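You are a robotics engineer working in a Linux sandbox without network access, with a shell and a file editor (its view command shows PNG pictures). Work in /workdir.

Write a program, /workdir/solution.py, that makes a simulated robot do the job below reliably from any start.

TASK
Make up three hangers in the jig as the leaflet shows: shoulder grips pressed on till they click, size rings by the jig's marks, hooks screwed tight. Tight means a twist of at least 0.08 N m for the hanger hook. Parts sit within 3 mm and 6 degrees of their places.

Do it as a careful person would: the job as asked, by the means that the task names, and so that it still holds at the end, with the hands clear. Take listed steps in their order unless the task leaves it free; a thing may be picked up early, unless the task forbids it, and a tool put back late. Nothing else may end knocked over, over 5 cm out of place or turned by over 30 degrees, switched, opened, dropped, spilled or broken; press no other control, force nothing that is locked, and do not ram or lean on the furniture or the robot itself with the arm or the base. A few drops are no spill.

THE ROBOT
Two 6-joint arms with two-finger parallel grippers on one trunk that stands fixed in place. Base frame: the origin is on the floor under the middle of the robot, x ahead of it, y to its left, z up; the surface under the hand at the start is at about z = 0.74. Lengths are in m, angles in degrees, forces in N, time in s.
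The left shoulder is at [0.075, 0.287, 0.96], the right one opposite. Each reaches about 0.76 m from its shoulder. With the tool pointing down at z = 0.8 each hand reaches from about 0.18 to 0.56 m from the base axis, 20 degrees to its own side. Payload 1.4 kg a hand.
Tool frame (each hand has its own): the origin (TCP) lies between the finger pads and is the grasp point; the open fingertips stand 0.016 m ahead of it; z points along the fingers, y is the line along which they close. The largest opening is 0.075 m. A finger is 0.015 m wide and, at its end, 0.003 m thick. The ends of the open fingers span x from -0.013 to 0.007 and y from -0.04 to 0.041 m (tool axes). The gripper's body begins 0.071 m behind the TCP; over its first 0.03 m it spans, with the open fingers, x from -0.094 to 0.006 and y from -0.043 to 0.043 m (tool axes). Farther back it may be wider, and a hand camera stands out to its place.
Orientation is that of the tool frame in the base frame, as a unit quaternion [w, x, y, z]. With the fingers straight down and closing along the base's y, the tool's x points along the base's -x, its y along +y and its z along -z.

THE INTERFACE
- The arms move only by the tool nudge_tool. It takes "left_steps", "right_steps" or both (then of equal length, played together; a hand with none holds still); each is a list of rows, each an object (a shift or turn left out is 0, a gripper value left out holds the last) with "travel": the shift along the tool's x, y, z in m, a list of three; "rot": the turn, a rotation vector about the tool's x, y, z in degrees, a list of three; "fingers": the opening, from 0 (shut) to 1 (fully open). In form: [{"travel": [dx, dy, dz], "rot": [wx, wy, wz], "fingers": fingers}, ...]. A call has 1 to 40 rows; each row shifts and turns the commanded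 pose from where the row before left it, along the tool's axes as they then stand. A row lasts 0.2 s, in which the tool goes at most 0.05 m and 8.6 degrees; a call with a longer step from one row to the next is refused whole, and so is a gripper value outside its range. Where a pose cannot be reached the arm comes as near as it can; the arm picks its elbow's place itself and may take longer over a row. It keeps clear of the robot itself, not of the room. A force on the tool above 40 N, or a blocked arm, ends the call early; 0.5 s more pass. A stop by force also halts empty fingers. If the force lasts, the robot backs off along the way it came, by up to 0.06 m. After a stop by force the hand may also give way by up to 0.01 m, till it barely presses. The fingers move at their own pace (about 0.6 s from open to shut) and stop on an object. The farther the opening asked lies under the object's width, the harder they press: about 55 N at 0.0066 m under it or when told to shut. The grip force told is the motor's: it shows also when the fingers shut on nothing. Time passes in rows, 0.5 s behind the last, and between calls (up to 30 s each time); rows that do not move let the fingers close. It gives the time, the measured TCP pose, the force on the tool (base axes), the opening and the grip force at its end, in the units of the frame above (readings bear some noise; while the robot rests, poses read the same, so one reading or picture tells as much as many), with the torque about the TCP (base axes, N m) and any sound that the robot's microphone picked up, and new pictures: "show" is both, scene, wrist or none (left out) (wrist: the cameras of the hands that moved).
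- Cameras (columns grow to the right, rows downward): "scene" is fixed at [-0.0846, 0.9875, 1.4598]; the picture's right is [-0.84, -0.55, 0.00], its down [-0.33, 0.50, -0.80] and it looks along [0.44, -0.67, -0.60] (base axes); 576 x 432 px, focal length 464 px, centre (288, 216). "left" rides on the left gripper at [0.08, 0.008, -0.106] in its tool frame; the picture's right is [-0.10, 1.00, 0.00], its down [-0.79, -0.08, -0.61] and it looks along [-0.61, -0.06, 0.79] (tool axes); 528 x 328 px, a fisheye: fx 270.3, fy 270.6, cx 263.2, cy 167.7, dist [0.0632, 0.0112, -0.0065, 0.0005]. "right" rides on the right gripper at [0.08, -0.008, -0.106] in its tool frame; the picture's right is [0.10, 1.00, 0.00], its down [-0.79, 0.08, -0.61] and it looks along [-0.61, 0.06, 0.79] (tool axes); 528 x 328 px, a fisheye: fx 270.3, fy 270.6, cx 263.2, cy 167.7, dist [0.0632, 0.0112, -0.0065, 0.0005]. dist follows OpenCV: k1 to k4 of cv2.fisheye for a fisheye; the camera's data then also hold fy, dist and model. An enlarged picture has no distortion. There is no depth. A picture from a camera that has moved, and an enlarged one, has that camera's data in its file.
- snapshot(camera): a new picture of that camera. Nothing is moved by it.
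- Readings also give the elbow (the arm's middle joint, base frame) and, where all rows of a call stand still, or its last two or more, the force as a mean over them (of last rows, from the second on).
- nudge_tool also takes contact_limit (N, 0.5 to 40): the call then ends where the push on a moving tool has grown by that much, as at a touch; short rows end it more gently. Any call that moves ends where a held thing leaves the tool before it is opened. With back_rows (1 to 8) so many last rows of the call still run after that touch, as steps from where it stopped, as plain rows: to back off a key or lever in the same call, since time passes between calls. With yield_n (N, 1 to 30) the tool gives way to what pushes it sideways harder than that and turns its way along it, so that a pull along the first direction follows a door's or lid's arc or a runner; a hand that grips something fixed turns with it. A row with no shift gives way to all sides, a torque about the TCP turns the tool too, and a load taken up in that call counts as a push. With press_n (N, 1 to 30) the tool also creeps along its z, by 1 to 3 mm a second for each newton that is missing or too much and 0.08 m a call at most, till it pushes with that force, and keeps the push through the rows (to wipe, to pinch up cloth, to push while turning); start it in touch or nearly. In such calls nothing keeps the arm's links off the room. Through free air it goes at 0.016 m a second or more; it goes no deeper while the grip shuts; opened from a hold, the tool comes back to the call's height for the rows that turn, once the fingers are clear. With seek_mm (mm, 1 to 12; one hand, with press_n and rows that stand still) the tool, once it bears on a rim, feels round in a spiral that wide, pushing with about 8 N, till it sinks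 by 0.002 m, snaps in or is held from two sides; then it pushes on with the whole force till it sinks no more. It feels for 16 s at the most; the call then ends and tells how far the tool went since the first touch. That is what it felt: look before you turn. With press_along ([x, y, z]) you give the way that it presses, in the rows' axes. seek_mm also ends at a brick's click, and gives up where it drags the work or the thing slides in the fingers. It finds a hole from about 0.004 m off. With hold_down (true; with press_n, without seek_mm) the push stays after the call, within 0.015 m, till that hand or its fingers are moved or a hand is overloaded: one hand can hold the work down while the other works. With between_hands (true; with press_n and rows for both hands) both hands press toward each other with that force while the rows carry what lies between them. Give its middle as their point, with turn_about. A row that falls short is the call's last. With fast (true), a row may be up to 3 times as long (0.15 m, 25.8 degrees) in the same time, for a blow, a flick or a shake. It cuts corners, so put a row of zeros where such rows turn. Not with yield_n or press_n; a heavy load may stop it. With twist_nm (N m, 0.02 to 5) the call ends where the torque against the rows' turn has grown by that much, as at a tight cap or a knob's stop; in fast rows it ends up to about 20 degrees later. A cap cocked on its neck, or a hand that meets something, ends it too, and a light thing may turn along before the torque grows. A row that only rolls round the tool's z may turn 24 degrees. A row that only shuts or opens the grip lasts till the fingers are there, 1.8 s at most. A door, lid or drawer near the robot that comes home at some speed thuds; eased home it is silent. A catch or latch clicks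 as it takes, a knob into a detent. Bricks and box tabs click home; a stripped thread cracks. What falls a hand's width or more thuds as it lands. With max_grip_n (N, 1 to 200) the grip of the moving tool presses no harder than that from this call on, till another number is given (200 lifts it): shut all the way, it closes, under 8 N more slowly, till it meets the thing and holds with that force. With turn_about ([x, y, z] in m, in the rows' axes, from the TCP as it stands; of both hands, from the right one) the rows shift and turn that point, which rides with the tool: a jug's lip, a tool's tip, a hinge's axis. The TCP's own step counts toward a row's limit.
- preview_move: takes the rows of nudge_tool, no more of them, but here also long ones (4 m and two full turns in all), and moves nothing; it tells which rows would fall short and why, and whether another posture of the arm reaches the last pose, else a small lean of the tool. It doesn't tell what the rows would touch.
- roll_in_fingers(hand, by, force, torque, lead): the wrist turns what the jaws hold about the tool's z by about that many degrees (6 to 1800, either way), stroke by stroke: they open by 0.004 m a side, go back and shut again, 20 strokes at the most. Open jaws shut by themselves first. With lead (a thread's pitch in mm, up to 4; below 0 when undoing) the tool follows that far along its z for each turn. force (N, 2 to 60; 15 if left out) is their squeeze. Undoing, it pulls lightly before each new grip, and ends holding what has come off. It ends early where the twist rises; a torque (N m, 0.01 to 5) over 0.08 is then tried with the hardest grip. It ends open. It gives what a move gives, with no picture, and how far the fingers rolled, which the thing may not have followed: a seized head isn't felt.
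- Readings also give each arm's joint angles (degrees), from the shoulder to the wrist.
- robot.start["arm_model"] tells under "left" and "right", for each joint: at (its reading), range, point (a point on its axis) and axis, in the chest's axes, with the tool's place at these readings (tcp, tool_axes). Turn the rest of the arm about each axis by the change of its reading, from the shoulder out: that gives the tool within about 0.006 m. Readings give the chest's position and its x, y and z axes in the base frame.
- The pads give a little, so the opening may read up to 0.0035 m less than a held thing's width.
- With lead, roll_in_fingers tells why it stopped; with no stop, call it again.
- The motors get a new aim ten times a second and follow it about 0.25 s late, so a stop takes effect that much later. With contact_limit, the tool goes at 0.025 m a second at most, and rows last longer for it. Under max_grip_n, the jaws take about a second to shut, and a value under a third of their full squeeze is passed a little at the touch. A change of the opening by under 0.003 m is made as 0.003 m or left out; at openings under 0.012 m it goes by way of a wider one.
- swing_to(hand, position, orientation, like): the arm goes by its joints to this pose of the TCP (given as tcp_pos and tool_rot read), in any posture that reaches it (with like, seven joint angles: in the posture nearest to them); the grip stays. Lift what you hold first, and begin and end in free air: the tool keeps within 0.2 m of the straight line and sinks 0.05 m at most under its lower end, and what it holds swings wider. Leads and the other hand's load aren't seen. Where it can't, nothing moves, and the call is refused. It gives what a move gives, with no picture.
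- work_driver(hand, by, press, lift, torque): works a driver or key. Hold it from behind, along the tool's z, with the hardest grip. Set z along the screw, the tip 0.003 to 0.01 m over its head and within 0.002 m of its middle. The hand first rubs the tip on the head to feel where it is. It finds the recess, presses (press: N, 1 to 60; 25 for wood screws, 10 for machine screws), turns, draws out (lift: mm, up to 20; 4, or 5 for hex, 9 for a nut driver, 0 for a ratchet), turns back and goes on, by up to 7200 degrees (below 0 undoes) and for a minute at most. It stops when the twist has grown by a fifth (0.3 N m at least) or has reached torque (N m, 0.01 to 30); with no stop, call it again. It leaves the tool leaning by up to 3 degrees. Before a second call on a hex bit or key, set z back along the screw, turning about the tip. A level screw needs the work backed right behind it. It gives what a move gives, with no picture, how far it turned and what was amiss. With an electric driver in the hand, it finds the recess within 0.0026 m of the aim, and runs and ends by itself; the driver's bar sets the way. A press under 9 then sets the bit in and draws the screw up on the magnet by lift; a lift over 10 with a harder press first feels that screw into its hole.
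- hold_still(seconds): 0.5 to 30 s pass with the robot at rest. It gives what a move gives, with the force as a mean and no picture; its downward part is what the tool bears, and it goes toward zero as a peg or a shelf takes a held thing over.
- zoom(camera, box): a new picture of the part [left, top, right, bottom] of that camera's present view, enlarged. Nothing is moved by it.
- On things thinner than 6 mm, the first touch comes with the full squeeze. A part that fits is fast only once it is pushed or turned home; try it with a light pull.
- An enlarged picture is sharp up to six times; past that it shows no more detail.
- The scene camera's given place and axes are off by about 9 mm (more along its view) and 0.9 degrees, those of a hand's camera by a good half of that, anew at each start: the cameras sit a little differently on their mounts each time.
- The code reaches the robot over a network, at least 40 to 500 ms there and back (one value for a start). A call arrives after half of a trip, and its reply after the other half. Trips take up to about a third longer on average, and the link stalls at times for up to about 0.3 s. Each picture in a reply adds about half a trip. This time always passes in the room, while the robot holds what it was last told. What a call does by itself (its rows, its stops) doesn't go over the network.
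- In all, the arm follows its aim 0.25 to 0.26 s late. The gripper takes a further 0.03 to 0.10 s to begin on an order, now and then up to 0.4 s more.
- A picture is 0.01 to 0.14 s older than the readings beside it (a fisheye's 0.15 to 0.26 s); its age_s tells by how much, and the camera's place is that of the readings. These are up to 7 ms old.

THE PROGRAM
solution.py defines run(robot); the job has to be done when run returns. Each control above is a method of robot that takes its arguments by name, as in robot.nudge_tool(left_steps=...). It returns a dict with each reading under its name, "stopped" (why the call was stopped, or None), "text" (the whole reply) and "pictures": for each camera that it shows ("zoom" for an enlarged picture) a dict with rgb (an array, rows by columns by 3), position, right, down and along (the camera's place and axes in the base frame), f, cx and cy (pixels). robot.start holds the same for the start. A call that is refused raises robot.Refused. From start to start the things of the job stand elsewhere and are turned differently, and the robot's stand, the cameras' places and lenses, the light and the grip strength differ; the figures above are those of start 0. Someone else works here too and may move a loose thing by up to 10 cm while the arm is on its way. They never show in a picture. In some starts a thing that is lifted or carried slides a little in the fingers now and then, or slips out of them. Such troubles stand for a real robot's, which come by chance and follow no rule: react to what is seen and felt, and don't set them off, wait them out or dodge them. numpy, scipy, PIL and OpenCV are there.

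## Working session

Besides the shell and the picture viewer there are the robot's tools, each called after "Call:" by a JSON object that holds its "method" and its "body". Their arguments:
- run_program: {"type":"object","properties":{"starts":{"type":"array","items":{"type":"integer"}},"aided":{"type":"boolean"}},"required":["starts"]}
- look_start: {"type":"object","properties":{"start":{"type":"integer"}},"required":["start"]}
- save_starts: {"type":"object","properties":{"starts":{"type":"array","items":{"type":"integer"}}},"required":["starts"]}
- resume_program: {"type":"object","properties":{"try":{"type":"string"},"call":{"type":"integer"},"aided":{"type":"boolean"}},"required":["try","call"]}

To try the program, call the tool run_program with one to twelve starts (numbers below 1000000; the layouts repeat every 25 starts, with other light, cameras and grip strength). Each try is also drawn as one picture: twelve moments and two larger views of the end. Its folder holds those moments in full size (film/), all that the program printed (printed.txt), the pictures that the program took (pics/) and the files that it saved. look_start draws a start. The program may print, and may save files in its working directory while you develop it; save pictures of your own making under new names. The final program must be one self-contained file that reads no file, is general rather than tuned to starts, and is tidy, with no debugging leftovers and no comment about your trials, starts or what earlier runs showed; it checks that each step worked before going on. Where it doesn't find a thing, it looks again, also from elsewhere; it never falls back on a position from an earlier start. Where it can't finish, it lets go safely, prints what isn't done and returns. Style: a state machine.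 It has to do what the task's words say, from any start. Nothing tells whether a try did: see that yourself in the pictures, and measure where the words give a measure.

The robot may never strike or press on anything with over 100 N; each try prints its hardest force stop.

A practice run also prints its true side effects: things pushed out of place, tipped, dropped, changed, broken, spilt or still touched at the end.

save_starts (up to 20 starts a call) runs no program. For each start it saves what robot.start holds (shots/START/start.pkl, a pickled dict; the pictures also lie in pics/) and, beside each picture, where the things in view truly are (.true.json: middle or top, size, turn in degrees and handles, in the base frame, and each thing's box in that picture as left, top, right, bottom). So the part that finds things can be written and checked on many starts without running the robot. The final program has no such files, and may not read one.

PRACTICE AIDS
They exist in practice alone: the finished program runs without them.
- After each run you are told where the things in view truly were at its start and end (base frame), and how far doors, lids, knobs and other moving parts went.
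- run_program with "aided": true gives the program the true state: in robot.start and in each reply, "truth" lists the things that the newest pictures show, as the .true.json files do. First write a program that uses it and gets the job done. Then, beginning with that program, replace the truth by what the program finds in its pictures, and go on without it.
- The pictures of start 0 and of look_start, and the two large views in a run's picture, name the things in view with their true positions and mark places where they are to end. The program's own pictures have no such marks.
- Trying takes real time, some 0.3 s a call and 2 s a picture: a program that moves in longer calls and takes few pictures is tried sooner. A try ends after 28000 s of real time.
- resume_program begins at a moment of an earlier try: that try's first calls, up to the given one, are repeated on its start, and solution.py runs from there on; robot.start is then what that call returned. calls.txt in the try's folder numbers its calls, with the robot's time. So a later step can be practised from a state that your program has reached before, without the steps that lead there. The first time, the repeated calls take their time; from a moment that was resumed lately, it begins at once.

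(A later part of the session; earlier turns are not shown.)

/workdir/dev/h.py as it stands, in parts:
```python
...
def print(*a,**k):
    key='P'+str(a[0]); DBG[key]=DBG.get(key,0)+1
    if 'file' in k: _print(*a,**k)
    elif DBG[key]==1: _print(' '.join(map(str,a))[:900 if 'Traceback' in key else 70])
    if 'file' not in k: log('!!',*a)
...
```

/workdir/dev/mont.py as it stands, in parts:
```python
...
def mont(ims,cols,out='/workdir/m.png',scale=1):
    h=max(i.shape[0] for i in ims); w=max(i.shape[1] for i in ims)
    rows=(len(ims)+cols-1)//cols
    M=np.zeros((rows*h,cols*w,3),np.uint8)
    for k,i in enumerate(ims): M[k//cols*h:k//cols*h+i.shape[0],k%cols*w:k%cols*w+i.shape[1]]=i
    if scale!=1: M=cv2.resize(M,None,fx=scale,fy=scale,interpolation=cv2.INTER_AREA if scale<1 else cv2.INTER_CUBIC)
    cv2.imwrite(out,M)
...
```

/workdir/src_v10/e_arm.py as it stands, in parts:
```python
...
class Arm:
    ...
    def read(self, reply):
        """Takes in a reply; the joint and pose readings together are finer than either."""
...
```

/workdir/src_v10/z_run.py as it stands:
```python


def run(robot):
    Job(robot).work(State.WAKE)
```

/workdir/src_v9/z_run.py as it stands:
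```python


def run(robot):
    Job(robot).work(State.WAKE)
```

```bash
cd /workdir && cat > dev/t_turn.py <<'E'
import glob,re
for f in sorted(glob.glob('/workdir/runs/049_start*/log.txt')):
    L=open(f).read().split('\n'); blocks=[]; 
    for l in L:
        if re.match(r'[A-Z_]+ call',l): blocks.append([l])
        elif blocks: blocks[-1].append(l)
    for k,b in enumerate(blocks):
        if b[0].startswith('FASTEN') and 'hook' in b[0]:
            d=[float(l.split()[-1]) for l in blocks[k-1] if l.startswith('  depth')]
            m=[l.split()[4:7] for l in blocks[k-1] if l.startswith('  miss')][-1:]
            h=[float(l.split()[-1]) for l in b if l.startswith('  depth')]
            g=[l.split()[4] for l in b if l.startswith('  turned')]
            print(f.split('/')[3][9:],b[0].split()[-2],'set',d,'miss',m,'first',h[0],'last',h[-4:],'n',len(h),'gaps',g[-4:])
E
python3 dev/t_turn.py
```

```text
102 far set [-0.3, -1.0] miss [['-0.79', '-0.19', '-2.38']] first 90.1 last [-101.3, 90.9, 91.0, 90.9] n 11 gaps ['4.1', '5.8', '7.8', '14.5']
102 middle set [-1.2, -2.8] miss [['-0.18', '0.75', '1.68']] first 91.9 last [-103.3, 90.8, 90.2, 90.9] n 11 gaps ['3.5', '3.5', '5.2', '8.1']
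102 near set [-0.5, 0.5] miss [['-0.08', '-1.81', '-0.20']] first 94.0 last [-100.6, 91.9, 93.7, 92.3] n 11 gaps ['3.8', '3.8', '5.8', '8.4']
105 far set [-0.6, -0.2] miss [['0.35', '-1.03', '-0.50']] first 93.8 last [-116.2, 66.1, -115.3, 95.0] n 9 gaps ['4.1', '4.3', '4.8', '9.9']
105 far set [] miss [] first 97.3 last [97.3, 94.7] n 2 gaps ['7.8', '12.0']
105 far set [] miss [] first 95.7 last [95.7, 94.3, 94.4] n 3 gaps ['8.8']
105 middle set [5.5, 5.5] miss [['-0.71', '-0.70', '-2.25']] first 99.3 last [-117.5, 62.6, -118.1, 61.9] n 6 gaps ['3.5', '3.6', '3.6', '3.6']
105 middle set [] miss [] first -118.8 last [63.1, -117.0, 98.1, 98.6] n 5 gaps ['3.5', '3.6', '6.2', '12.7']
105 near set [1.9, 1.2] miss [['-1.40', '0.08', '-1.98']] first 94.3 last [59.8, -121.6, 94.9, 94.7] n 11 gaps ['3.6', '3.6', '6.2', '12.7']
106 far set [-0.9, -0.9] miss [['-0.43', '-0.48', '1.08']] first 89.4 last [64.7, -115.0, 89.4, 89.8] n 10 gaps ['3.7', '4.0', '4.3', '9.9']
106 middle set [2.5, 2.9] miss [['0.71', '-0.09', '0.68']] first 93.5 last [62.9, -119.2, 95.9, 93.7] n 10 gaps ['3.4', '3.7', '5.0', '11.2']
106 near set [1.4, 2.4] miss [['0.67', '-1.07', '-1.02']] first 92.4 last [59.8, -121.5, 94.1, 92.8] n 10 gaps ['3.4', '3.7', '5.6', '12.4']
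108 far set [-0.8, 1.2] miss [['1.29', '-2.05', '2.13']] first 90.8 last [-104.8, 90.8, 91.1, 91.1] n 11 gaps ['3.6', '7.0', '8.0', '15.8']
108 middle set [1.0, 0.1] miss [['-0.98', '-0.31', '-2.33']] first 89.7 last [-103.3, 88.3, 88.9, 89.4] n 11 gaps ['3.6', '3.6', '6.1', '8.3']
108 near set [1.0, -0.4] miss [['1.04', '-1.03', '-0.13']] first 90.9 last [-103.7, 91.3, 91.2, 90.1] n 11 gaps ['3.6', '3.6', '6.0', '8.2']
110 far set [0.8, 1.0] miss [['1.21', '-1.42', '-0.74']] first 91.9 last [64.7, -116.4, 92.1, 92.4] n 10 gaps ['3.6', '3.7', '4.0', '9.2']
110 middle set [2.6, 2.6] miss [['-0.79', '-1.47', '-1.87']] first 93.0 last [62.0, -118.6, 94.3, 93.0] n 10 gaps ['3.4', '3.4', '5.0', '11.1']
110 near set [2.6, 2.1] miss [['0.16', '0.81', '0.54']] first 91.6 last [59.9, -121.6, 93.0, 91.8] n 10 gaps ['3.7', '3.7', '5.1', '11.8']
111 far set [-1.8, -0.7, -0.8] miss [['0.18', '0.28', '1.23']] first 84.0 last [-116.3, 84.4, 84.6, 84.4] n 11 gaps ['3.8', '4.0', '8.0', '8.4']
111 middle set [1.7, 2.0] miss [['-0.02', '-1.20', '-2.19']] first 87.3 last [62.8, -118.0, 86.9, 86.8] n 10 gaps ['3.4', '3.6', '3.6', '9.9']
111 near set [-1.0, -1.2, 0.6] miss [['0.48', '0.41', '-0.12']] first 86.6 last [62.3, -118.6, 86.0, 86.9] n 10 gaps ['3.4', '3.4', '3.4', '9.3']
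113 far set [-2.3, -1.4] miss [['0.99', '-0.97', '2.40']] first 93.0 last [67.7, -113.1, 92.9, 98.7] n 10 gaps ['4.1', '4.1', '4.4', '9.2']
113 middle set [-1.0, -0.7] miss [['0.02', '0.60', '1.47']] first 93.5 last [65.0, -115.4, 93.9, 93.5] n 10 gaps ['3.3', '3.7', '4.8', '10.7']
113 near set [0.0, -0.4] miss [['0.68', '-0.82', '0.21']] first 92.9 last [62.2, -118.7, 94.5, 93.2] n 10 gaps ['3.3', '3.3', '4.8', '12.2']
118 far set [2.1, 1.6] miss [['1.43', '-0.31', '0.71']] first 94.0 last [62.8, -117.0, 94.0, 93.7] n 10 gaps ['3.6', '3.6', '4.3', '11.6']
118 middle set [2.1, 1.7] miss [['-0.56', '-0.54', '-2.99']] first 93.8 last [62.7, -119.1, 95.2, 94.8] n 10 gaps ['3.6', '3.6', '5.3', '12.5']
118 near set [0.7, 1.2] miss [['0.31', '-0.41', '-0.92']] first 91.8 last [58.5, -122.2, 93.2, 92.9] n 10 gaps ['3.6', '3.6', '5.6', '12.2']
120 far set [-2.1, -2.1] miss [['-0.37', '-1.09', '-0.96']] first 87.6 last [63.7, -116.9, 87.9, 87.9] n 10 gaps ['3.5', '3.9', '4.3', '9.7']
120 middle set [0.6, 0.9] miss [['-0.37', '-1.38', '-0.66']] first 90.7 last [63.3, -117.3, 91.7, 91.7] n 10 gaps ['3.5', '3.5', '4.3', '10.5']
120 near set [-0.6, 0.1] miss [['0.35', '-1.08', '-2.55']] first 90.3 last [61.1, -122.3, 92.1, 91.8] n 10 gaps ['3.5', '3.5', '5.1', '12.1']
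121 far set [-2.3, -2.3] miss [['-0.59', '-1.28', '0.30']] first 90.6 last [-102.5, 90.4, 90.4, 90.7] n 11 gaps ['3.6', '3.6', '5.6', '8.7']
121 middle set [0.5, -0.0] miss [['-0.20', '0.59', '-1.79']] first 92.6 last [-102.8, 92.5, 92.6, 92.3] n 11 gaps ['3.4', '3.4', '6.7', '8.4']
121 near set [0.7, 0.2] miss [['-0.13', '-0.38', '-0.96']] first 90.5 last [-102.0, 89.6, 90.5, 89.7] n 11 gaps ['3.6', '3.6', '5.6', '8.4']
126 far set [-2.0, 0.4] miss [['1.10', '0.93', '1.75']] first 95.9 last [102.7, 97.0, 97.1, 97.0] n 14 gaps ['7.1', '3.7', '5.5', '7.4']
126 middle set [0.4, 0.2] miss [['1.46', '-0.96', '0.28']] first 93.4 last [-127.3, 94.7, 94.7, 94.7] n 12 gaps ['7.4', '8.0', '7.6', '8.3']
126 near set [3.2, 1.0] miss [['0.35', '-0.65', '-0.27']] first 94.1 last [48.7, -132.5, 94.2, 94.4] n 11 gaps ['3.5', '3.7', '3.7', '9.0']
134 far set [-0.5, -1.0] miss [['0.05', '-0.28', '0.10']] first 89.1 last [90.2, 90.6, 90.6, 89.9] n 13 gaps ['7.8', '6.7', '7.0', '3.2']
134 middle set [1.6, 2.0] miss [['0.32', '-0.69', '-1.70']] first 91.9 last [64.8, -118.0, 92.6, 92.4] n 10 gaps ['3.8', '4.2', '5.0', '9.4']
134 near set [2.6, 0.0] miss [['0.04', '-1.80', '-2.60']] first 91.8 last [57.2, -123.4, 92.4, 91.3] n 11 gaps ['3.5', '3.8', '6.1', '13.0']
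```

```bash
cd /workdir && ls runs/056_start223/pics | wc -l; ls runs/056_start223/pics | tail -3; sed -n 1280,1560p runs/056_start223/calls.txt | awk '{printf "%s:%s ", $1, substr($4,1,2)} END{print ""}'; cat dev/h.py | head -120
```

```text
948
998_zoom.png
999_zoom.json
999_zoom.png
1280:zo 1281:zo 1282:zo 1283:nu 1284:nu 1285:nu 1286:nu 1287:nu 1288:nu 1289:zo 1290:zo 1291:nu 1292:nu 1293:nu 1294:nu 1295:nu 1296:nu 1297:nu 1298:nu 1299:zo 1300:zo 1301:ho 1302:zo 1303:nu 1304:zo 1305:zo 1306:nu 1307:nu 1308:zo 1309:zo 1310:nu 1311:nu 1312:nu 1313:zo 1314:zo 1315:nu 1316:sw 1317:nu 1318:nu 1319:sw 1320:zo 1321:zo 1322:nu 1323:nu 1324:nu 1325:nu 1326:nu 1327:nu 1328:nu 1329:nu 1330:ho 1331:nu 1332:nu 1333:nu 1334:nu 1335:nu 1336:nu 1337:nu 1338:nu 1339:nu 1340:nu 1341:nu 1342:nu 1343:nu 1344:nu 1345:zo 1346:zo 1347:nu 1348:nu 1349:nu 1350:nu 1351:ho 1352:nu 1353:nu 1354:nu 1355:nu 1356:nu 1357:nu 1358:nu 1359:nu 1360:nu 1361:nu 1362:nu 1363:nu 1364:nu 1365:zo 1366:zo 1367:nu 1368:nu 1369:nu 1370:nu 1371:ho 1372:nu 1373:nu 1374:nu 1375:nu 1376:nu 1377:nu 1378:nu 1379:nu 1380:nu 1381:nu 1382:nu 1383:nu 1384:nu 1385:zo 1386:zo 1387:ho 1388:zo 1389:nu 1390:nu 1391:nu 1392:nu 1393:nu 1394:nu 1395:nu 1396:ho 1397:nu 1398:nu 1399:nu 1400:nu 1401:nu 1402:nu 1403:nu 1404:nu 1405:nu 1406:nu 1407:nu 1408:nu 1409:nu 1410:zo 1411:zo 1412:nu 1413:nu 1414:nu 1415:nu 1416:ho 1417:nu 1418:nu 1419:nu 1420:nu 1421:nu 1422:nu 1423:nu 1424:nu 1425:nu 1426:nu 1427:nu 1428:nu 1429:nu 1430:zo 1431:zo 1432:nu 1433:nu 1434:nu 1435:nu 1436:ho 1437:nu 1438:nu 1439:nu 1440:nu 1441:nu 1442:nu 1443:nu 1444:nu 1445:nu 1446:nu 1447:nu 1448:nu 1449:nu 1450:zo 1451:zo 1452:nu 1453:nu 1454:nu 1455:nu 1456:nu 1457:nu 1458:ho 1459:nu 1460:nu 1461:nu 1462:nu 1463:nu 1464:nu 1465:nu 1466:nu 1467:nu 1468:nu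 1469:nu 1470:nu 1471:nu 1472:zo 1473:zo 1474:ho 1475:zo 1476:nu 1477:nu 1478:nu 1479:nu 1480:ho 1481:nu 1482:nu 1483:nu 1484:nu 1485:nu 1486:nu 1487:nu 1488:nu 1489:nu 1490:nu 1491:nu 1492:nu 1493:nu 1494:zo 1495:zo 1496:ho 1497:zo 1498:nu 1499:nu 1500:nu 1501:nu 1502:ho 1503:nu 1504:nu 1505:nu 1506:nu 1507:nu 1508:zo 1509:ho 1510:zo 1511:zo 1512:nu 1513:sw 1514:nu 1515:nu 1516:sw 1517:zo 1518:nu 1519:nu 1520:zo 1521:nu 1522:nu 1523:zo 1524:nu 1525:nu 1526:nu 1527:nu 1528:nu 1529:nu 1530:nu 1531:nu 1532:ho 1533:nu 1534:nu 1535:zo 1536:nu 1537:sw 1538:zo 1539:zo 1540:nu 1541:sw 1542:zo 1543:zo 1544:nu 1545:sw 1546:zo 1547:zo 1548:zo 1549:nu 1550:nu 1551:nu 1552:nu 1553:nu 1554:nu 1555:nu 1556:nu 1557:nu 1558:nu 1559:nu 1560:nu 
# dev harness (never part of the final program)
import os,json,io,glob,traceback,re,resource
DBG={'n':0,'log':None,'t0':time.process_time(),'truth':None}
LAST=None; MESS=None; STOP=None; RESUME=None; VERBOSE=False
def log(*a):
    if DBG['log'] is None: DBG['log']=open('log.txt','a')
    print(*a,file=DBG['log'],flush=True)
def fmt(v,d=1): return ' '.join(f'{x:.{d}f}' for x in v)
def off(a,b): return fmt(step_between(a,b)/MM_DEG)
def tilt_of(T): return f'{angle_between(T[:3,2],[0,0,-1]):.0f}'
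class Stop(BaseException): pass
def PEEK(tag,a): pass
def NOTE(tag,*a):
    PEEK(tag,a)
    if tag=='call':
        arm,r=a
        if VERBOSE: log('   c',arm.robot.n,arm.hand[0],'aim',fmt(arm.aim),'| lag',fmt(arm.aim-np.delete(r[arm.hand+'_joint angles'],2)),'| F',fmt(r[arm.hand+'_force']),'|',[l for l in r['text'].split('\n') if not l.startswith(('clock','left','right','chest'))])
        if r.get('heard'): log('  HEARD',r['heard'],'call',arm.robot.n)
        odd=[l for l in r['text'].split('\n') if not l.startswith(('clock','left_','right_','chest')) and 'joints allow' not in l]
        key=re.sub(r'[-\d.]+','#',' '.join(odd)); DBG[key]=DBG.get(key,0)+1
        if (DBG[key]<=1 and odd and odd!=['']) or (DBG[key]<12 and re.search('short|clear|slip|left the|not ',key)): log('  TEXT',arm.robot.n,' '.join(odd)[:300],'| q',fmt(arm.q,0))
        if r['stopped']: log('  STOPPED',r['stopped'],'call',arm.robot.n,'F',fmt(r[arm.hand+'_force']))
    elif tag=='fit':
        arm,thing,views,fit=a; ns=[]
        for view in views:
            DBG['n']+=1; n=DBG['n']; ns.append(n)
            im=view.rgb[:,:,::-1].copy()
            P=carry(fit.pose,thing.shape.outline(carry(inverse(fit.pose),view.pose[:3,3]))[0]); P=P[unhidden(view,P,())]
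            uv=np.round(view.project(P)).astype(int); im[uv[:,1],uv[:,0]]=(0,255,0) if fit.good else (0,0,255)
            cv2.putText(im,f'{n} {thing.kind} {fit.support:.2f} {fit.share:.2f}',(4,16),0,.55,(0,255,255),2); cv2.imwrite(f'o{n:03d}.jpg',im,[1,92])
        d=step_between(thing.pose,fit.pose); d=np.r_[thing.pose[:3,:3]@d[:3],thing.pose[:3,:3]@d[3:]]/MM_DEG
        log(f'  o{",".join(map(str,ns))} c{arm.robot.n} {arm.hand[0]} {thing.kind}{"*" if thing is arm.load else ""} {fit.support:.2f}/{fit.count}/{fit.share:.2f}/{fit.surprise:.0f}{"" if fit.good else " BAD"} | {fmt(d)}')
    elif tag=='state':
        job,state=a; DBG['job']=job; robot=job.cell.robot; extra=''
        if state is State.PICK:
            t=job.transfer; extra=f'{t.thing.kind} at {fmt(t.thing.pose[:2,3],3)} {t.arm.hand} w{t.grasp.width/MM:.0f} {"final" if t.final else "relay"} tilt {tilt_of(t.thing.pose@t.grasp.pose)}>{tilt_of(t.spot.pose@t.grasp.pose)}'
        log(f'{state.name} call {robot.n} cpu {time.process_time()-DBG["t0"]:.0f} [{job.place}] {extra}')
        if state in(State.CHOOSE,State.FASTEN,State.DELIVER): save(job,state,f'ck{robot.n}.pkl')
        if STOP and eval(STOP): raise Stop
        if MESS and state is State.CHOOSE and job.marks and 'messed' not in DBG and job.place and job.place.kind=='bar' and job.place.slot==2 and eval(MESS):
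            DBG['messed']=1; mess(job)
    elif tag=='stud':
        eye,view,fit,stud=a; log(f'  stud {eye.hand[0]} {stud.support:.2f}/{stud.count}',fmt(step_between(fit.pose,stud.pose)[:2]/MM,2))
        im=cv2.resize(view.rgb[:,:,::-1],None,fx=3,fy=3,interpolation=cv2.INTER_CUBIC)
        for pose,col in ((fit.pose,(0,0,255)),(stud.pose,(0,255,0))):
            uv=np.round((view.project(carry(pose,STUD.edge_points(carry(inverse(pose),view.pose[:3,3]))))+.5)*3-.5).astype(int); uv=uv[((uv>0)&(uv<np.array(im.shape[1::-1]))).all(1)]; im[uv[:,1],uv[:,0]]=col
        if len(uv):
            u,v=uv.mean(0).astype(int).clip(110); cv2.imwrite(f's{DBG["n"]:03d}.jpg',im[v-110:v+110,u-110:u+110],[1,92])
    elif tag=='crept': pass
    elif tag=='nudge':
        if VERBOSE: log('   want',fmt(a[2],2),'| got',fmt(a[0].q-a[1],2),'| stick',fmt(a[0].stickiness.ravel(),1))
    elif tag=='gripped': log('  gap',round(a[0].gap/MM,1),'off',fmt(a[2]/MM_DEG),'q',fmt(a[0].q,0))
    elif tag=='miss': log('  miss',fmt(a[0].landing_miss(a[1],a[2]),2),'q',fmt(a[0].q,0))
    elif tag=='lined': log('  lined',a[0],fmt(a[1],2))
    elif tag=='depth': log('  depth',off(a[1],a[0].pose))
    elif tag=='home': DBG['home']=a[1]; log('  depth',off(a[1],a[0].pose))
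    elif tag=='press': log('  press',a[1],f'{abs(a[2]).max():.1f} lag {abs(a[0].aim-a[0].q).max():.1f}',fmt(carry(inverse(DBG['home'])@a[0].tool,a[3])/MM),'tilt',tilt_of(a[0].tool),a[0].heard)
    elif tag=='turned': log(f'  turned {a[1]:.0f} F{a[2]:.0f} gap {a[0].gap/MM:.1f} lag',fmt(a[0].aim-a[0].q))
    elif tag=='marks': log('  marks',{c:(len(p),round(np.median(p)/MM) if p else None) for c,p in a[0].items()})
    else: log(' ',tag,*a)
def mess(job):
    cell=job.cell; gone=[]
    def tip(thing,axis):
        goals=table_spots(cell,thing,[(resting(thing.shape,from_step(np.r_[0,0,0,axis*73*DEG])@thing.pose),0.0)],0.03)
        c,t=plan_route(cell,thing,goals,[],[])
        log('MESS tip',thing.kind,c)
        if not t: return
        take(cell,t.arm,thing,t.grasp); put_down(cell,t.arm,spot_for_load(cell,t.arm,goals))
        log('MESS now',fmt(thing.pose[2,:3]),fmt(thing.middle,3))
    def drop(thing):
        goals=[s._replace(pose=raised(s.pose,0.02)) for s in table_spots(cell,thing,[(rx(20),0.0)],0.07)]
        c,t=plan_route(cell,thing,goals,[],[])
        log('MESS drop',thing.kind,c)
        if not t: return
        take(cell,t.arm,thing,t.grasp); cell.travel(t.arm,t.arm.joints(t.spot.pose@inverse(t.arm.hold))); let_go(t.arm); log('MESS at',fmt(thing.middle,3))
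    grips=cell.of_kind('grip'); ring=cell.of_kind('ring')[0]; hook=cell.of_kind('hook')[1]
    for f,thing in [(lambda g:tip(g,g.pose[:3,1]),grips[0]),(lambda g:(tip(g,g.pose[:3,1]),tip(g,g.pose[:3,1])),grips[1]),(lambda g:tip(g,g.pose[:3,0]),grips[2]),(lambda g:tip(g,g.pose[:3,1]),ring),(drop,hook)]:
        try: f(thing)
        except Trouble as e: log('MESS trouble',e); job.recover()
        gone.append(thing)
    for thing in gone: job.forget(thing)
    log('MESS done')
def shared(robot): return {'robot':robot,'leaflet':LEAFLET,**{k:v.shape for k,v in KINDS.items()},**{k:v for k,v in globals().items() if isinstance(v,type) and k[0].isupper() and k not in('Rotation','ConvexHull')}}
def save(job,state,name):
    ids={id(v):k for k,v in shared(job.cell.robot).items()}
    class P(pickle.Pickler):
        def persistent_id(s,o):
            if id(o) in ids: return ids[id(o)]
            if isinstance(o,View): return 'lens:'+[a.hand for a in job.cell.arms if a.lens is o][0]
        def reducer_override(s,o):
            if isinstance(o,(Transfer,Grasp,Spot)): return type(o),tuple(o)
            return NotImplemented
    with open(name,'wb') as f: P(f).dump((job,state.name,job.cell.robot.n))
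    if not os.path.exists('lens.pkl'): pickle.dump({a.hand:vars(a.lens) for a in job.cell.arms},open('lens.pkl','wb'))
def load(robot,path):
    sh=shared(robot); lenses=pickle.load(open(os.path.dirname(path)+'/lens.pkl','rb'))
    class U(pickle.Unpickler):
        def persistent_load(s,k):
            if k.startswith('lens:'): v=View.__new__(View); vars(v).update(lenses[k[5:]]); return v
            return sh[k]
    out=U(open(path,'rb')).load(); cell=out[0].cell
    if not hasattr(cell,'furniture'):
        known=pickle.load(open('/workdir/dev/leaflets.pkl','rb')); s=int(path.split('_start')[1].split('/')[0])
        cell.furniture=[(LEAFLET,cell.jig.pose@known.get(s,shift(0.2)))] if cell.jig else []; cell.leaflet_scores=0
    return out
class Counting:
    def __init__(s,robot,n=0): s.r,s.n,s.start,s.Refused=robot,n,robot.start,robot.Refused
    def __getattr__(s,name):
        def call(**k):
            if LAST and s.n>=LAST: raise Stop
            out=getattr(s.r,name)(**k); s.n+=1; return out
        return call
_print=print
def print(*a,**k):
    key='P'+str(a[0]); DBG[key]=DBG.get(key,0)+1
    if 'file' in k: _print(*a,**k)
    elif DBG[key]==1: _print(' '.join(map(str,a))[:900 if 'Traceback' in key else 70])
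    if 'file' not in k: log('!!',*a)
def run(robot):
    robot=Counting(robot)
```

```bash
cd /workdir && ls runs/056_start223/pics | grep png | sed 's/_.*//' | sort -n | tail -3; ls runs/056_start223/pics | grep png | sort -n | awk -F_ '$1>=1240 && $1<=1325' | tr '\n' ' '; sed -n 1235,1325p runs/056_start223/calls.txt | awk '{printf "%s:%s(%s) ", $1, substr($4,1,2), $2} END{print ""}'; cat dev/mont.py; grep -n "105" -c /dev/null; awk '/DELIVER.*hook of the middle/{p=1} p{print} /FASTEN.*hook of the middle/{if(p) exit}' runs/049_start105/log.txt | cut -c1-150 | grep -v " jig \| bar \|stud" | tail -32
```

```text
1902
1903
1904
1249_zoom.png 1250_zoom.png 1252_zoom.png 1275_zoom.png 1276_zoom.png 1300_zoom.png 1301_zoom.png 1316_zoom.png 1317_zoom.png 1323_zoom.png 1235:nu(1945.4) 1236:nu(1946.9) 1237:nu(1948.4) 1238:nu(1949.9) 1239:nu(1951.4) 1240:nu(1952.5) 1241:ho(1953.7) 1242:nu(1954.6) 1243:nu(1955.7) 1244:nu(1957.4) 1245:nu(1963.1) 1246:nu(1964.0) 1247:zo(1964.2) 1248:zo(1965.0) 1249:nu(1969.2) 1250:sw(1970.1) 1251:nu(1971.0) 1252:nu(1974.4) 1253:sw(1975.3) 1254:zo(1975.5) 1255:nu(1977.9) 1256:nu(1978.8) 1257:zo(1978.9) 1258:nu(1980.6) 1259:nu(1981.5) 1260:zo(1981.7) 1261:nu(1983.2) 1262:nu(1984.1) 1263:nu(1985.6) 1264:nu(1987.1) 1265:nu(1988.8) 1266:ho(1990.0) 1267:nu(1991.9) 1268:nu(1992.8) 1269:zo(1993.0) 1270:nu(1999.2) 1271:sw(2000.1) 1272:zo(2000.2) 1273:zo(2000.9) 1274:nu(2002.5) 1275:sw(2003.4) 1276:zo(2003.6) 1277:zo(2004.4) 1278:nu(2009.8) 1279:sw(2010.7) 1280:zo(2010.9) 1281:zo(2011.6) 1282:zo(2012.2) 1283:nu(2018.8) 1284:nu(2020.3) 1285:nu(2021.8) 1286:nu(2023.3) 1287:nu(2024.8) 1288:nu(2026.3) 1289:zo(2026.5) 1290:zo(2027.0) 1291:nu(2034.2) 1292:nu(2035.8) 1293:nu(2037.3) 1294:nu(2038.8) 1295:nu(2040.5) 1296:nu(2042.0) 1297:nu(2043.5) 1298:nu(2045.0)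 1299:zo(2045.2) 1300:zo(2045.7) 1301:ho(2047.0) 1302:zo(2047.2) 1303:nu(2052.8) 1304:zo(2053.0) 1305:zo(2053.5) 1306:nu(2061.3) 1307:nu(2062.2) 1308:zo(2062.4) 1309:zo(2062.9) 1310:nu(2065.1) 1311:nu(2066.9) 1312:nu(2067.8) 1313:zo(2068.0) 1314:zo(2068.5) 1315:nu(2077.0) 1316:sw(2077.9) 1317:nu(2078.8) 1318:nu(2082.4) 1319:sw(2083.3) 1320:zo(2083.5) 1321:zo(2084.3) 1322:nu(2091.0) 1323:nu(2092.5) 1324:nu(2094.0) 1325:nu(2095.5) 
import cv2,sys,glob,numpy as np
def mont(ims,cols,out='/workdir/m.png',scale=1):
    h=max(i.shape[0] for i in ims); w=max(i.shape[1] for i in ims)
    rows=(len(ims)+cols-1)//cols
    M=np.zeros((rows*h,cols*w,3),np.uint8)
    for k,i in enumerate(ims): M[k//cols*h:k//cols*h+i.shape[0],k%cols*w:k%cols*w+i.shape[1]]=i
    if scale!=1: M=cv2.resize(M,None,fx=scale,fy=scale,interpolation=cv2.INTER_AREA if scale<1 else cv2.INTER_CUBIC)
    cv2.imwrite(out,M)
if __name__=='__main__':
    run=glob.glob(f'/workdir/runs/{int(sys.argv[1]):03d}_*')[0]; cols=int(sys.argv[2]); ims=[]
    for a in sys.argv[3:]:
        for f in sorted(glob.glob(f'{run}/pics/{int(a):03d}_*.png')):
            im=cv2.imread(f); cv2.putText(im,a,(4,16),0,0.55,(0,255,255),2); ims.append(im)
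    mont(ims,cols)
0
DELIVER call 1583 cpu 237 [the hook of the middle hanger] 
  o614 c1587 r hook* 0.89/229/0.95/0 | 0.4 -0.0 -0.1 -0.1 -0.7 -0.8
  o616 c1591 r hook* 0.88/229/0.98/0 | -0.0 0.0 0.0 0.0 0.1 0.1
  o620,621 c1596 r hook* 0.83/416/0.98/1 | -1.4 -0.3 -0.1 -0.1 0.9 1.6
  miss 3.36 4.32 -0.00 1.34 -3.01 -1.96 q 49 61 43 14 106 59
  lined 13 -0.44 1.15 -0.00 -0.51 -0.29 -2.82
  o624,625 c1612 r hook* 0.84/422/0.97/0 | -0.3 -0.2 0.3 -0.2 0.2 -0.9
  miss -0.57 0.74 -0.00 -0.20 -0.67 -1.86 q 49 58 51 6 106 57
  lined 13 0.99 1.60 -0.00 -0.12 -1.68 -1.71
  o628,629 c1630 r hook* 0.84/422/0.96/0 | -0.1 -0.1 -0.0 -0.0 0.2 0.2
  miss 1.56 1.54 -0.00 -0.09 -1.84 -1.91 q 49 58 50 7 106 58
  lined 13 0.81 0.63 -0.00 -0.76 -0.79 -2.39
  o632,633 c1646 r hook* 0.85/423/0.97/0 | 0.1 -0.0 0.1 -0.1 -0.2 -0.1
  miss 0.63 0.50 -0.00 -0.71 -0.70 -2.25 q 49 57 53 4 105 58
  lined 13 0.42 -0.09 -0.00 -0.92 -0.29 -2.11
  o636,637 c1666 r hook* 0.89/416/0.98/3 | 0.8 -0.5 -0.3 -0.5 0.5 3.2
  depth -0.7 -0.0 3.5 0.5 -0.3 5.5
  o640,641 c1671 r hook 0.85/506/0.98/2 | 0.3 -0.8 -0.8 -0.2 1.9 0.1
  depth -0.8 -0.2 3.2 2.0 -0.0 5.5
FASTEN call 1671 cpu 252 [the hook of the middle hanger] 
```

```bash
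cd /workdir && cat dev/xdrop2.py; sed -n 120,150p dev/h.py; cat build.py
```

```text
# dev only: lets each hook go a little above the holder and records views of where it lands
def drop_load(arm,cell,goal,rnd):
    path=next(filter(None,(cell._way(arm,goal,s) for s in (0,60,250))))
    z0=arm.tool[2,3]; want=z0+rnd.uniform(0.018,0.04); rows=[]; pose=forward(arm.aim,arm.hand); last=arm.aim; done=False
    for aim in path:
        n=int(np.linalg.norm(forward(aim,arm.hand)[:3,3]-forward(last,arm.hand)[:3,3])/0.012+abs(aim-last).max()/4)+2
        for q in np.linspace(last,aim,n)[1:]:
            if not done:
                before,pose=pose,forward(q,arm.hand); st=step_between(before,pose)
                rows.append({'travel':st[:3].tolist(),'rot':(st[3:]/DEG).tolist()}); arm.aim=q
                done=arm.model.tool(q)[2,3]>want or len(rows)>7
        last=aim
    rows[-1]['fingers']=min(1,(arm.gap+0.012)/FULL_GAP)
    lost,arm.load=arm.load,None
    reply=arm.robot.nudge_tool(**{arm.hand+'_steps':rows+[{},{},{}]}); arm.read(reply)
    log('DROP at',fmt(arm.tool[:3,3],3),'rows',len(rows),reply.get('heard'))
    return lost

# skips grips, rings and screwing; lets each hook go once on its way
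screw_tight=lambda *a: None
_hover=hover_at
def hover_at(cell,arm,pose):
    job=DBG['job']; key='dropped%d'%job.place.slot
    if arm.load.kind=='hook' and key not in DBG and job.place.slot in DROP_SLOTS:
        DBG[key]=1; cell.park(cell.other(arm))
        rnd=np.random.default_rng(int(cell.jig.pose[0,3]*1e6)+job.place.slot+DROP_SEED)
        lost=drop_load(arm,cell,arm.joints(raised(pose@inverse(arm.hold),0.0175)),rnd)
        arm.fingers(0)
        raise Trouble('the hook slipped out of the fingers',lost)
    return _hover(cell,arm,pose)
DROP_SLOTS=(0,1,2); DROP_SEED=0
def PEEK(tag,a):
    if tag!='state': return
    job,state=a
    for p in job.places:
        if p.kind in('grip','ring'): p.done=True
    if state is State.INSPECT: raise Stop
    robot=Counting(robot)
    if robot.start['clock']>1:
        job,name,robot.n=load(robot,RESUME); state=State[name]
    else: job,state=Job(robot),State.WAKE
    try: job.work(state)
    except Stop: pass
    except Exception: print(traceback.format_exc()[-900:])
    pickle.dump([(t.kind,t.colour,t.pose) for t in [job.cell.jig]+job.cell.things if t],open('things.pkl','wb'))
    print('calls',robot.n,'cpu',round(time.process_time()-DBG['t0']),'done',sum(p.done for p in job.places),'MB',resource.getrusage(0).ru_maxrss//1024)
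import glob,sys,re
src=''.join(open(f).read() for f in sorted(glob.glob('/workdir/src/[a-y]_*.py')))
if len(sys.argv)>1:
    opts=[a for a in sys.argv[1:] if '=' in a]
    src+='\n\nimport pickle,time\nnp.set_printoptions(precision=2,suppress=True,linewidth=200)\n'+''.join(open(a).read() for a in sys.argv[1:] if '=' not in a)+'\n'+'\n'.join(opts)+'\n'
else:
    src=re.sub(r'^ *NOTE\(.*\n','',src,flags=re.M)+open('/workdir/src/z_run.py').read()
compile(src,'solution.py','exec'); open('/workdir/solution.py','w').write(src)
```

```bash
cd /workdir && cat runs/056_start223/pics/1316_zoom.json; echo; ls runs/056_start223/pics | grep png | sort -n | awk -F_ '$1>=1316 && $1<=1600 {printf "%s ",$1}'; echo; awk '$1>=1260 && $1<=1530 && $4=="zoom" {printf "%s ",$1}' runs/056_start223/calls.txt; echo; awk '$4=="zoom" || $4=="snapshot"' runs/056_start223/calls.txt | wc -l; ls runs/056_start223/pics | grep png | sort -n | tail -12 | tr '\n' ' '; tail -30 runs/056_start223/calls.txt | awk '{printf "%s:%s ", $1, substr($4,1,2)}'; grep -n "def search_fit" -A28 src/b_vision.py src/f_finding.py src/d_calibration.py | cut -c1-160 | head -50
```

```text
{"position": [0.3624, 0.2741, 1.0452], "right": [0.5463, 0.8279, 0.1269], "down": [0.4968, -0.4423, 0.7468], "along": [0.6744, -0.345, -0.6529], "f": 316.3, "cx": 368.1, "cy": 273.6, "age_s": 0.162}
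1316 1317 1323 1326 1329 1338 1341 1342 1345 1346 1349 1350 1351 1359 1360 1369 1370 1372 1374 1375 1378 1379 1383 1384 1390 1391 1415 1416 1436 1437 1456 1457 1459 1482 1483 1502 1503 1522 1523 1545 1546 1548 1567 1568 1570 1581 1583 1584 1590 1593 1596 
1260 1269 1272 1273 1276 1277 1280 1281 1282 1289 1290 1299 1300 1302 1304 1305 1308 1309 1313 1314 1320 1321 1345 1346 1365 1366 1385 1386 1388 1410 1411 1430 1431 1450 1451 1472 1473 1475 1494 1495 1497 1508 1510 1511 1517 1520 1523 
471
1893_zoom.png 1894_zoom.png 1895_zoom.png 1896_zoom.png 1897_zoom.png 1898_zoom.png 1899_zoom.png 1900_zoom.png 1901_zoom.png 1902_zoom.png 1903_zoom.png 1904_zoom.png 1800:nu 1801:nu 1802:ho 1803:nu 1804:nu 1805:nu 1806:nu 1807:nu 1808:zo 1809:zo 1810:nu 1811:sw 1812:zo 1813:zo 1814:zo 1815:zo 1816:zo 1817:zo 1818:zo 1819:zo 1820:zo 1821:zo 1822:zo 1823:zo 1824:zo 1825:zo 1826:zo 1827:zo 1828:nu 1829:sw src/b_vision.py:323:def search_fit(thing, views, guess, doubt, screens, starts=(), rounds=5):
src/b_vision.py-324-    """The best Fit for a guess that may be many pixels off; the doubt is a covariance.
src/b_vision.py-325-
src/b_vision.py-326-    Till a fit is beyond doubt, the search begins anew, in turn near the guess and near the best fit so far.
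src/b_vision.py-327-    """
src/b_vision.py-328-    fits = [Fit(thing.shape, views, guess, doubt, screens, start=start) for start in (guess, *starts)]
src/b_vision.py-329-    trial, random = guess, np.random.default_rng(0)
src/b_vision.py-330-    for attempt in range(rounds):
src/b_vision.py-331-        for view in views:
src/b_vision.py-332-            for start in shifted_starts(view, thing.shape, trial, doubt, screens):
src/b_vision.py-333-                fit = Fit(thing.shape, [view], guess, doubt, screens, (10, 6, 4, 2), start)
src/b_vision.py-334-                fits.append(Fit(thing.shape, views, guess, doubt, screens, start=fit.pose) if views[1:] else fit)
src/b_vision.py-335-        most = max(fit.count for fit in fits) + 1
src/b_vision.py-336-        for fit in fits:
src/b_vision.py-337-            fit.share = colour_share(views, thing, fit.pose, screens)
src/b_vision.py-338-            fit.score = fit.support * np.sqrt(fit.count / most) + 0.3 * fit.share - 0.006 * fit.surprise
src/b_vision.py-339-        fits = [max(fits, key=lambda fit: fit.score)]
src/b_vision.py-340-        if fits[0].support > FULL_SUPPORT or most <= FEWEST_EDGES:
src/b_vision.py-341-            break
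src/b_vision.py-342-        trial = (guess, fits[0].pose)[attempt % 2] @ from_step(random.multivariate_normal(np.zeros(6), doubt / 2))
src/b_vision.py-343-    best = fits[0]
src/b_vision.py-344-    best.good = best.count >= FEWEST_EDGES and best.support > max(thing.least_support, 0.72 - 0.5 * best.share)
src/b_vision.py-345-    return best
```

```bash
cd /workdir/dev && cat > t_223.py <<'E'
from lib import *
R='/workdir/runs/056_start223'
calls=[int(l.split()[0]) for l in open(R+'/calls.txt') if l.split()[-1] in('zoom','snapshot')]
pics=sorted([f for f in glob.glob(R+'/pics/*.png') if int(f.split('/')[-1].split('_')[0])>0],key=lambda f:int(f.split('/')[-1].split('_')[0]))
print(len(calls),len(pics)); P=dict(zip(calls,pics))
ims=[]
for c in (1304,1305,1308,1309,1313,1314,1321,1346,1475,1497,1511,1451):
    im=cv2.imread(P[c]); im=cv2.resize(im,None,fx=400/im.shape[0],fy=400/im.shape[0],interpolation=cv2.INTER_AREA); cv2.putText(im,str(c),(4,16),0,.6,(0,255,255),2); ims.append(im)
mont(ims,4)
E
python3 t_223.py
```

```text
471 471
```

View /workdir/m.png

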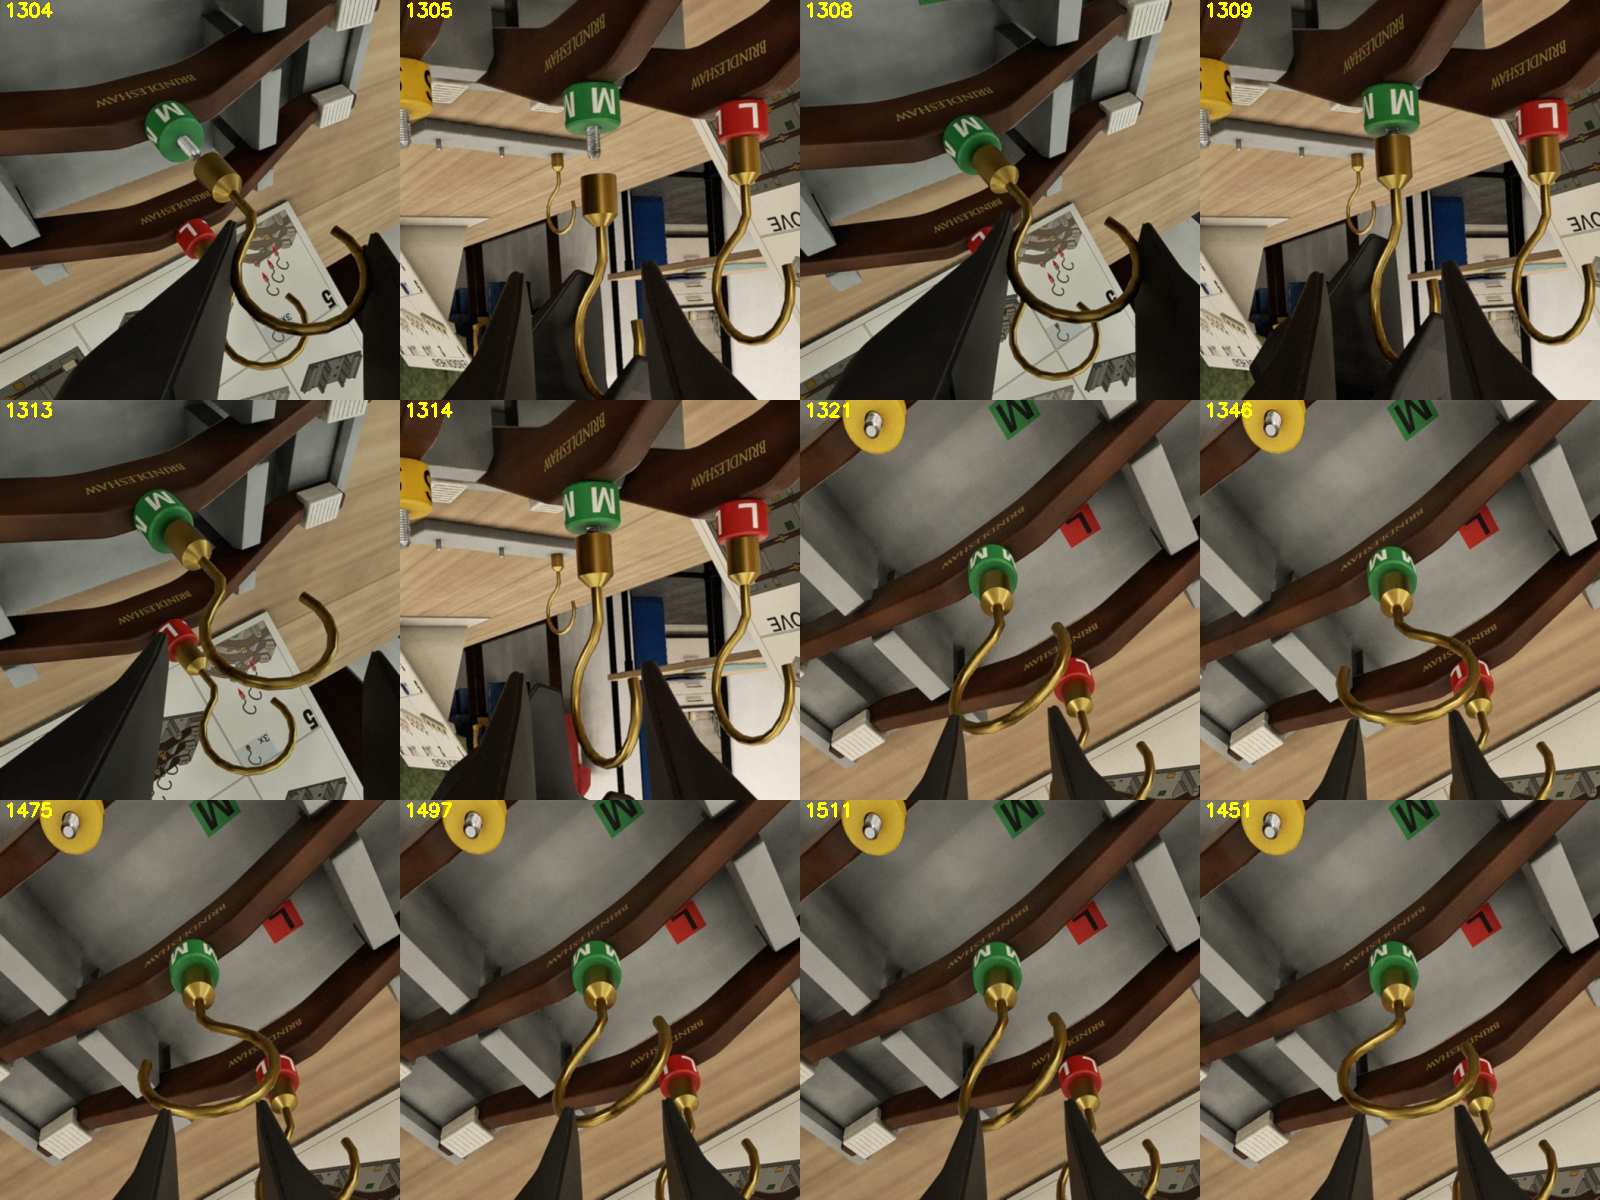

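```bash
cd /workdir && f=runs/049_start113/log.txt; n=$(grep -n "centred" $f | head -1 | cut -d: -f1); sed -n "$((n-26)),$((n+8))p" $f | cut -c1-200; grep -h centred runs/049_start*/log.txt | awk '{printf "%s ",$2}'; echo; grep -h "  lean" runs/049_start*/log.txt | tr -d '\n' | sed 's/  lean//g'; echo; grep -h "STOPPED" runs/049_start*/log.txt | cut -c1-160; ls runs/049_start113 | grep ck | tr '\n' ' '
```

```text
  o528 c1221 l hook 0.88/272/0.96/0 | 0.1 -0.1 -0.7 0.0 0.3 3.0
  depth 0.1 -0.1 1.2 0.2 0.3 67.7
  turned 160 F19 gap 3.7 lag 0.3 0.2 1.6 -2.2 1.1 -1.5
  turned 137 F19 gap 3.7 lag 0.5 0.8 0.6 -2.0 1.1 -1.8
  turned 114 F15 gap 3.7 lag 0.4 0.1 2.0 -2.3 0.7 -1.7
  turned 91 F15 gap 3.7 lag 0.4 -2.4 3.0 -2.5 0.7 -1.9
  turned 69 F15 gap 3.7 lag 0.5 -2.5 2.9 -1.2 0.9 -1.9
  turned 46 F15 gap 4.1 lag 0.4 -2.4 2.8 -1.3 0.8 -1.9
  turned 23 F20 gap 4.1 lag 0.3 -2.1 2.5 -2.2 0.6 -1.7
  turned 0 F20 gap 4.1 lag 0.0 -1.7 2.3 -2.6 0.1 -2.0
  o529 c1244 l jig 0.90/692/0.80/1 | -0.0 0.9 -0.0 0.0 0.0 0.0
  o530 c1247 l bar 0.99/126/0.96/2 | 0.4 0.4 -0.2 0.1 -0.5 -0.3
  o531 c1247 l hook 0.91/250/0.98/0 | 0.1 0.0 -0.4 0.0 0.4 2.2
  depth 0.1 0.0 0.8 -0.3 0.3 -113.1
  turned 159 F19 gap 4.1 lag 0.3 0.4 1.3 -2.4 1.0 -1.8
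  turned 136 F19 gap 3.7 lag 0.3 0.5 1.2 -2.4 0.5 -2.0
  turned 114 F15 gap 3.7 lag 0.3 0.3 1.6 -2.4 0.4 -2.0
  turned 91 F15 gap 3.7 lag 0.3 -2.6 3.5 -3.0 0.5 -1.8
  turned 68 F15 gap 4.1 lag 0.5 -2.7 3.3 -1.7 0.8 -2.1
  turned 45 F15 gap 4.1 lag 0.5 -2.7 3.3 -1.9 1.0 -1.6
  turned 23 F20 gap 4.4 lag 0.4 -2.4 2.8 -2.0 0.7 -2.5
  turned 0 F20 gap 9.2 lag 0.1 -1.9 2.0 -1.8 0.2 -4.1
  o532 c1270 l jig 0.90/691/0.83/1 | 0.4 0.5 0.1 0.0 -0.0 -0.0
  o533 c1273 l bar 0.99/127/0.96/5 | -0.4 0.7 -0.4 0.1 -0.5 -0.4
  o534 c1273 l hook 0.88/260/0.97/2 | -0.2 0.3 0.3 -0.4 0.2 28.2
  depth -0.2 0.3 1.1 0.0 0.3 92.9
  centred 4.8
  o535 c1288 l jig 0.89/691/0.78/3 | 1.2 -0.4 0.7 -0.0 -0.1 0.0
  o536 c1289 l bar 0.98/142/0.98/3 | -0.7 0.5 -0.3 0.0 0.4 -0.3
  o537 c1289 l hook 0.91/272/0.96/1 | -0.2 0.4 -0.1 -0.0 0.4 6.2
  depth -0.2 0.4 1.0 0.3 0.3 98.7
  lean [ 0.5  0.5 -0. ]
CHOOSE call 1289 cpu 192 [the hook of the middle hanger] 
PICK call 1289 cpu 192 [the hook of the middle hanger] hook at 0.634 -0.221 right w48 final tilt 67>67
  o538 c1295 r hook 0.81/138/0.98/1 | -3.6 0.8 0.8 0.1 0.1 -0.9
4.6 4.6 4.6 5.0 4.8 4.9 5.0 4.7 4.3 4.8 4.6 4.4 5.0 4.3 5.0 4.7 5.3 4.2 4.8 5.2 5.2 4.3 4.6 4.3 5.1 4.3 5.5 5.0 4.5 4.2 5.1 4.8 4.8 4.6 5.3 5.3 5.0 5.8 5.0 4.8 
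 [-0.8 -0.  -0. ] [-0.5  0.4 -0. ] [-0.8  0.1 -0. ] [-0.7  0.8 -0. ] [-0.8  0.3 -0. ] [ 0.  -0.4  0. ] [-0.8  0.5 -0. ] [-1.1  0.4 -0. ] [-0.5  0.1 -0. ] [-0.9  0.4 -0. ] [-0.7  0.5 -0. ] [-0.5 -0.1  0. ] [-1.8  0.5 -0. ] [-0.7  0.4 -0. ] [-0.4  0.3 -0. ] [ 0.2 -0.3  0. ] [-0.6  0.6  0. ] [-0.4  0.1  0. ] [ 0.5  0.5 -0. ] [-1.2  0.3 -0. ] [-0.5  0.3  0. ] [-0.7  0.2  0. ] [-1.2  0.3 -0. ] [-1.4 -0.6 -0. ] [-1.2 -0.2 -0. ] [-1.1  0.3 -0. ] [-1.   0.3 -0. ] [-0.9 -0.4 -0. ] [-0.6  0.5 -0. ] [-0.6  0.4  0. ] [-4.3 -1.   0. ] [-4.8 -0.3  0. ] [-4.6 -0.2  0. ] [0.3 0.5 0. ] [-0.6  0.3 -0. ] [-4.2  0.2  0. ] [-4.2  0.4 -0. ] [-2.  0. -0.] [-1.2  0.6 -0. ] [-0.6  0.3 -0. ]
  STOPPED stopped in row 1 (left hand): the held thing left the tool; the commanded pose is now the measured one call 1485 F -2.1 -0.7 1.3
  STOPPED stopped in row 1 (left hand): the held thing left the tool; the commanded pose is now the measured one call 1516 F -2.1 0.7 0.3
  STOPPED stopped in row 4 (left hand): the held thing left the tool; the commanded pose is now the measured one call 1323 F 0.5 -0.5 1.0
ck1012.pkl ck1061.pkl ck119.pkl ck1289.pkl ck1314.pkl ck135.pkl ck1358.pkl ck1553.pkl ck1577.pkl ck160.pkl ck1618.pkl ck1814.pkl ck193.pkl ck20.pkl ck216.pkl ck231.pkl ck256.pkl ck289.pkl ck310.pkl ck326.pkl ck345.pkl ck431.pkl ck452.pkl ck481.pkl ck499.pkl ck520.pkl ck554.pkl ck573.pkl ck592.pkl ck6.pkl ck630.pkl ck649.pkl ck668.pkl ck69.pkl ck695.pkl ck713.pkl ck731.pkl ck758.pkl ck775.pkl ck793.pkl ck819.pkl ck837.pkl ck861.pkl ck894.pkl ck914.pkl ck942.pkl ck965.pkl ck99.pkl ck990.pkl 
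```

```bash
cd /workdir/dev && python3 - <<'E'
import cv2
from mont import mont
ims=[cv2.imread(f'/workdir/runs/049_start113/o{n}.jpg') for n in (534,537)]
mont(ims,2,scale=1.3)
E
cd .. ; sed -n 1270,1292p runs/049_start113/calls.txt | tr '\n' ';'; awk '$1>=1494 && $1<=1512' runs/056_start223/calls.txt | tr '\n' ';'
```

```text
1270 1787.8 s zoom;1271 1788.4 s zoom;1272 1789.6 s hold_still;1273 1789.7 s zoom;1274 1796.1 s nudge_tool;1275 1797.7 s nudge_tool;1276 1799.2 s nudge_tool;1277 1800.6 s nudge_tool;1278 1802.1 s nudge_tool;1279 1803.5 s nudge_tool;1280 1805.0 s nudge_tool;1281 1806.8 s nudge_tool;1282 1807.9 s hold_still;1283 1808.8 s nudge_tool;1284 1809.8 s nudge_tool;1285 1811.2 s nudge_tool;1286 1817.1 s nudge_tool;1287 1818.2 s nudge_tool;1288 1818.3 s zoom;1289 1818.9 s zoom;1290 1823.4 s nudge_tool;1291 1824.3 s swing_to;1292 1825.3 s nudge_tool;1494 2405.1 s zoom;1495 2406.0 s zoom;1496 2407.2 s hold_still;1497 2407.4 s zoom;1498 2412.4 s nudge_tool;1499 2413.9 s nudge_tool;1500 2415.4 s nudge_tool;1501 2417.1 s nudge_tool;1502 2418.2 s hold_still;1503 2419.2 s nudge_tool;1504 2420.3 s nudge_tool;1505 2421.8 s nudge_tool;1506 2425.1 s nudge_tool;1507 2426.0 s nudge_tool;1508 2426.2 s zoom;1509 2427.5 s hold_still;1510 2427.7 s zoom;1511 2428.5 s zoom;1512 2432.8 s nudge_tool;
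```

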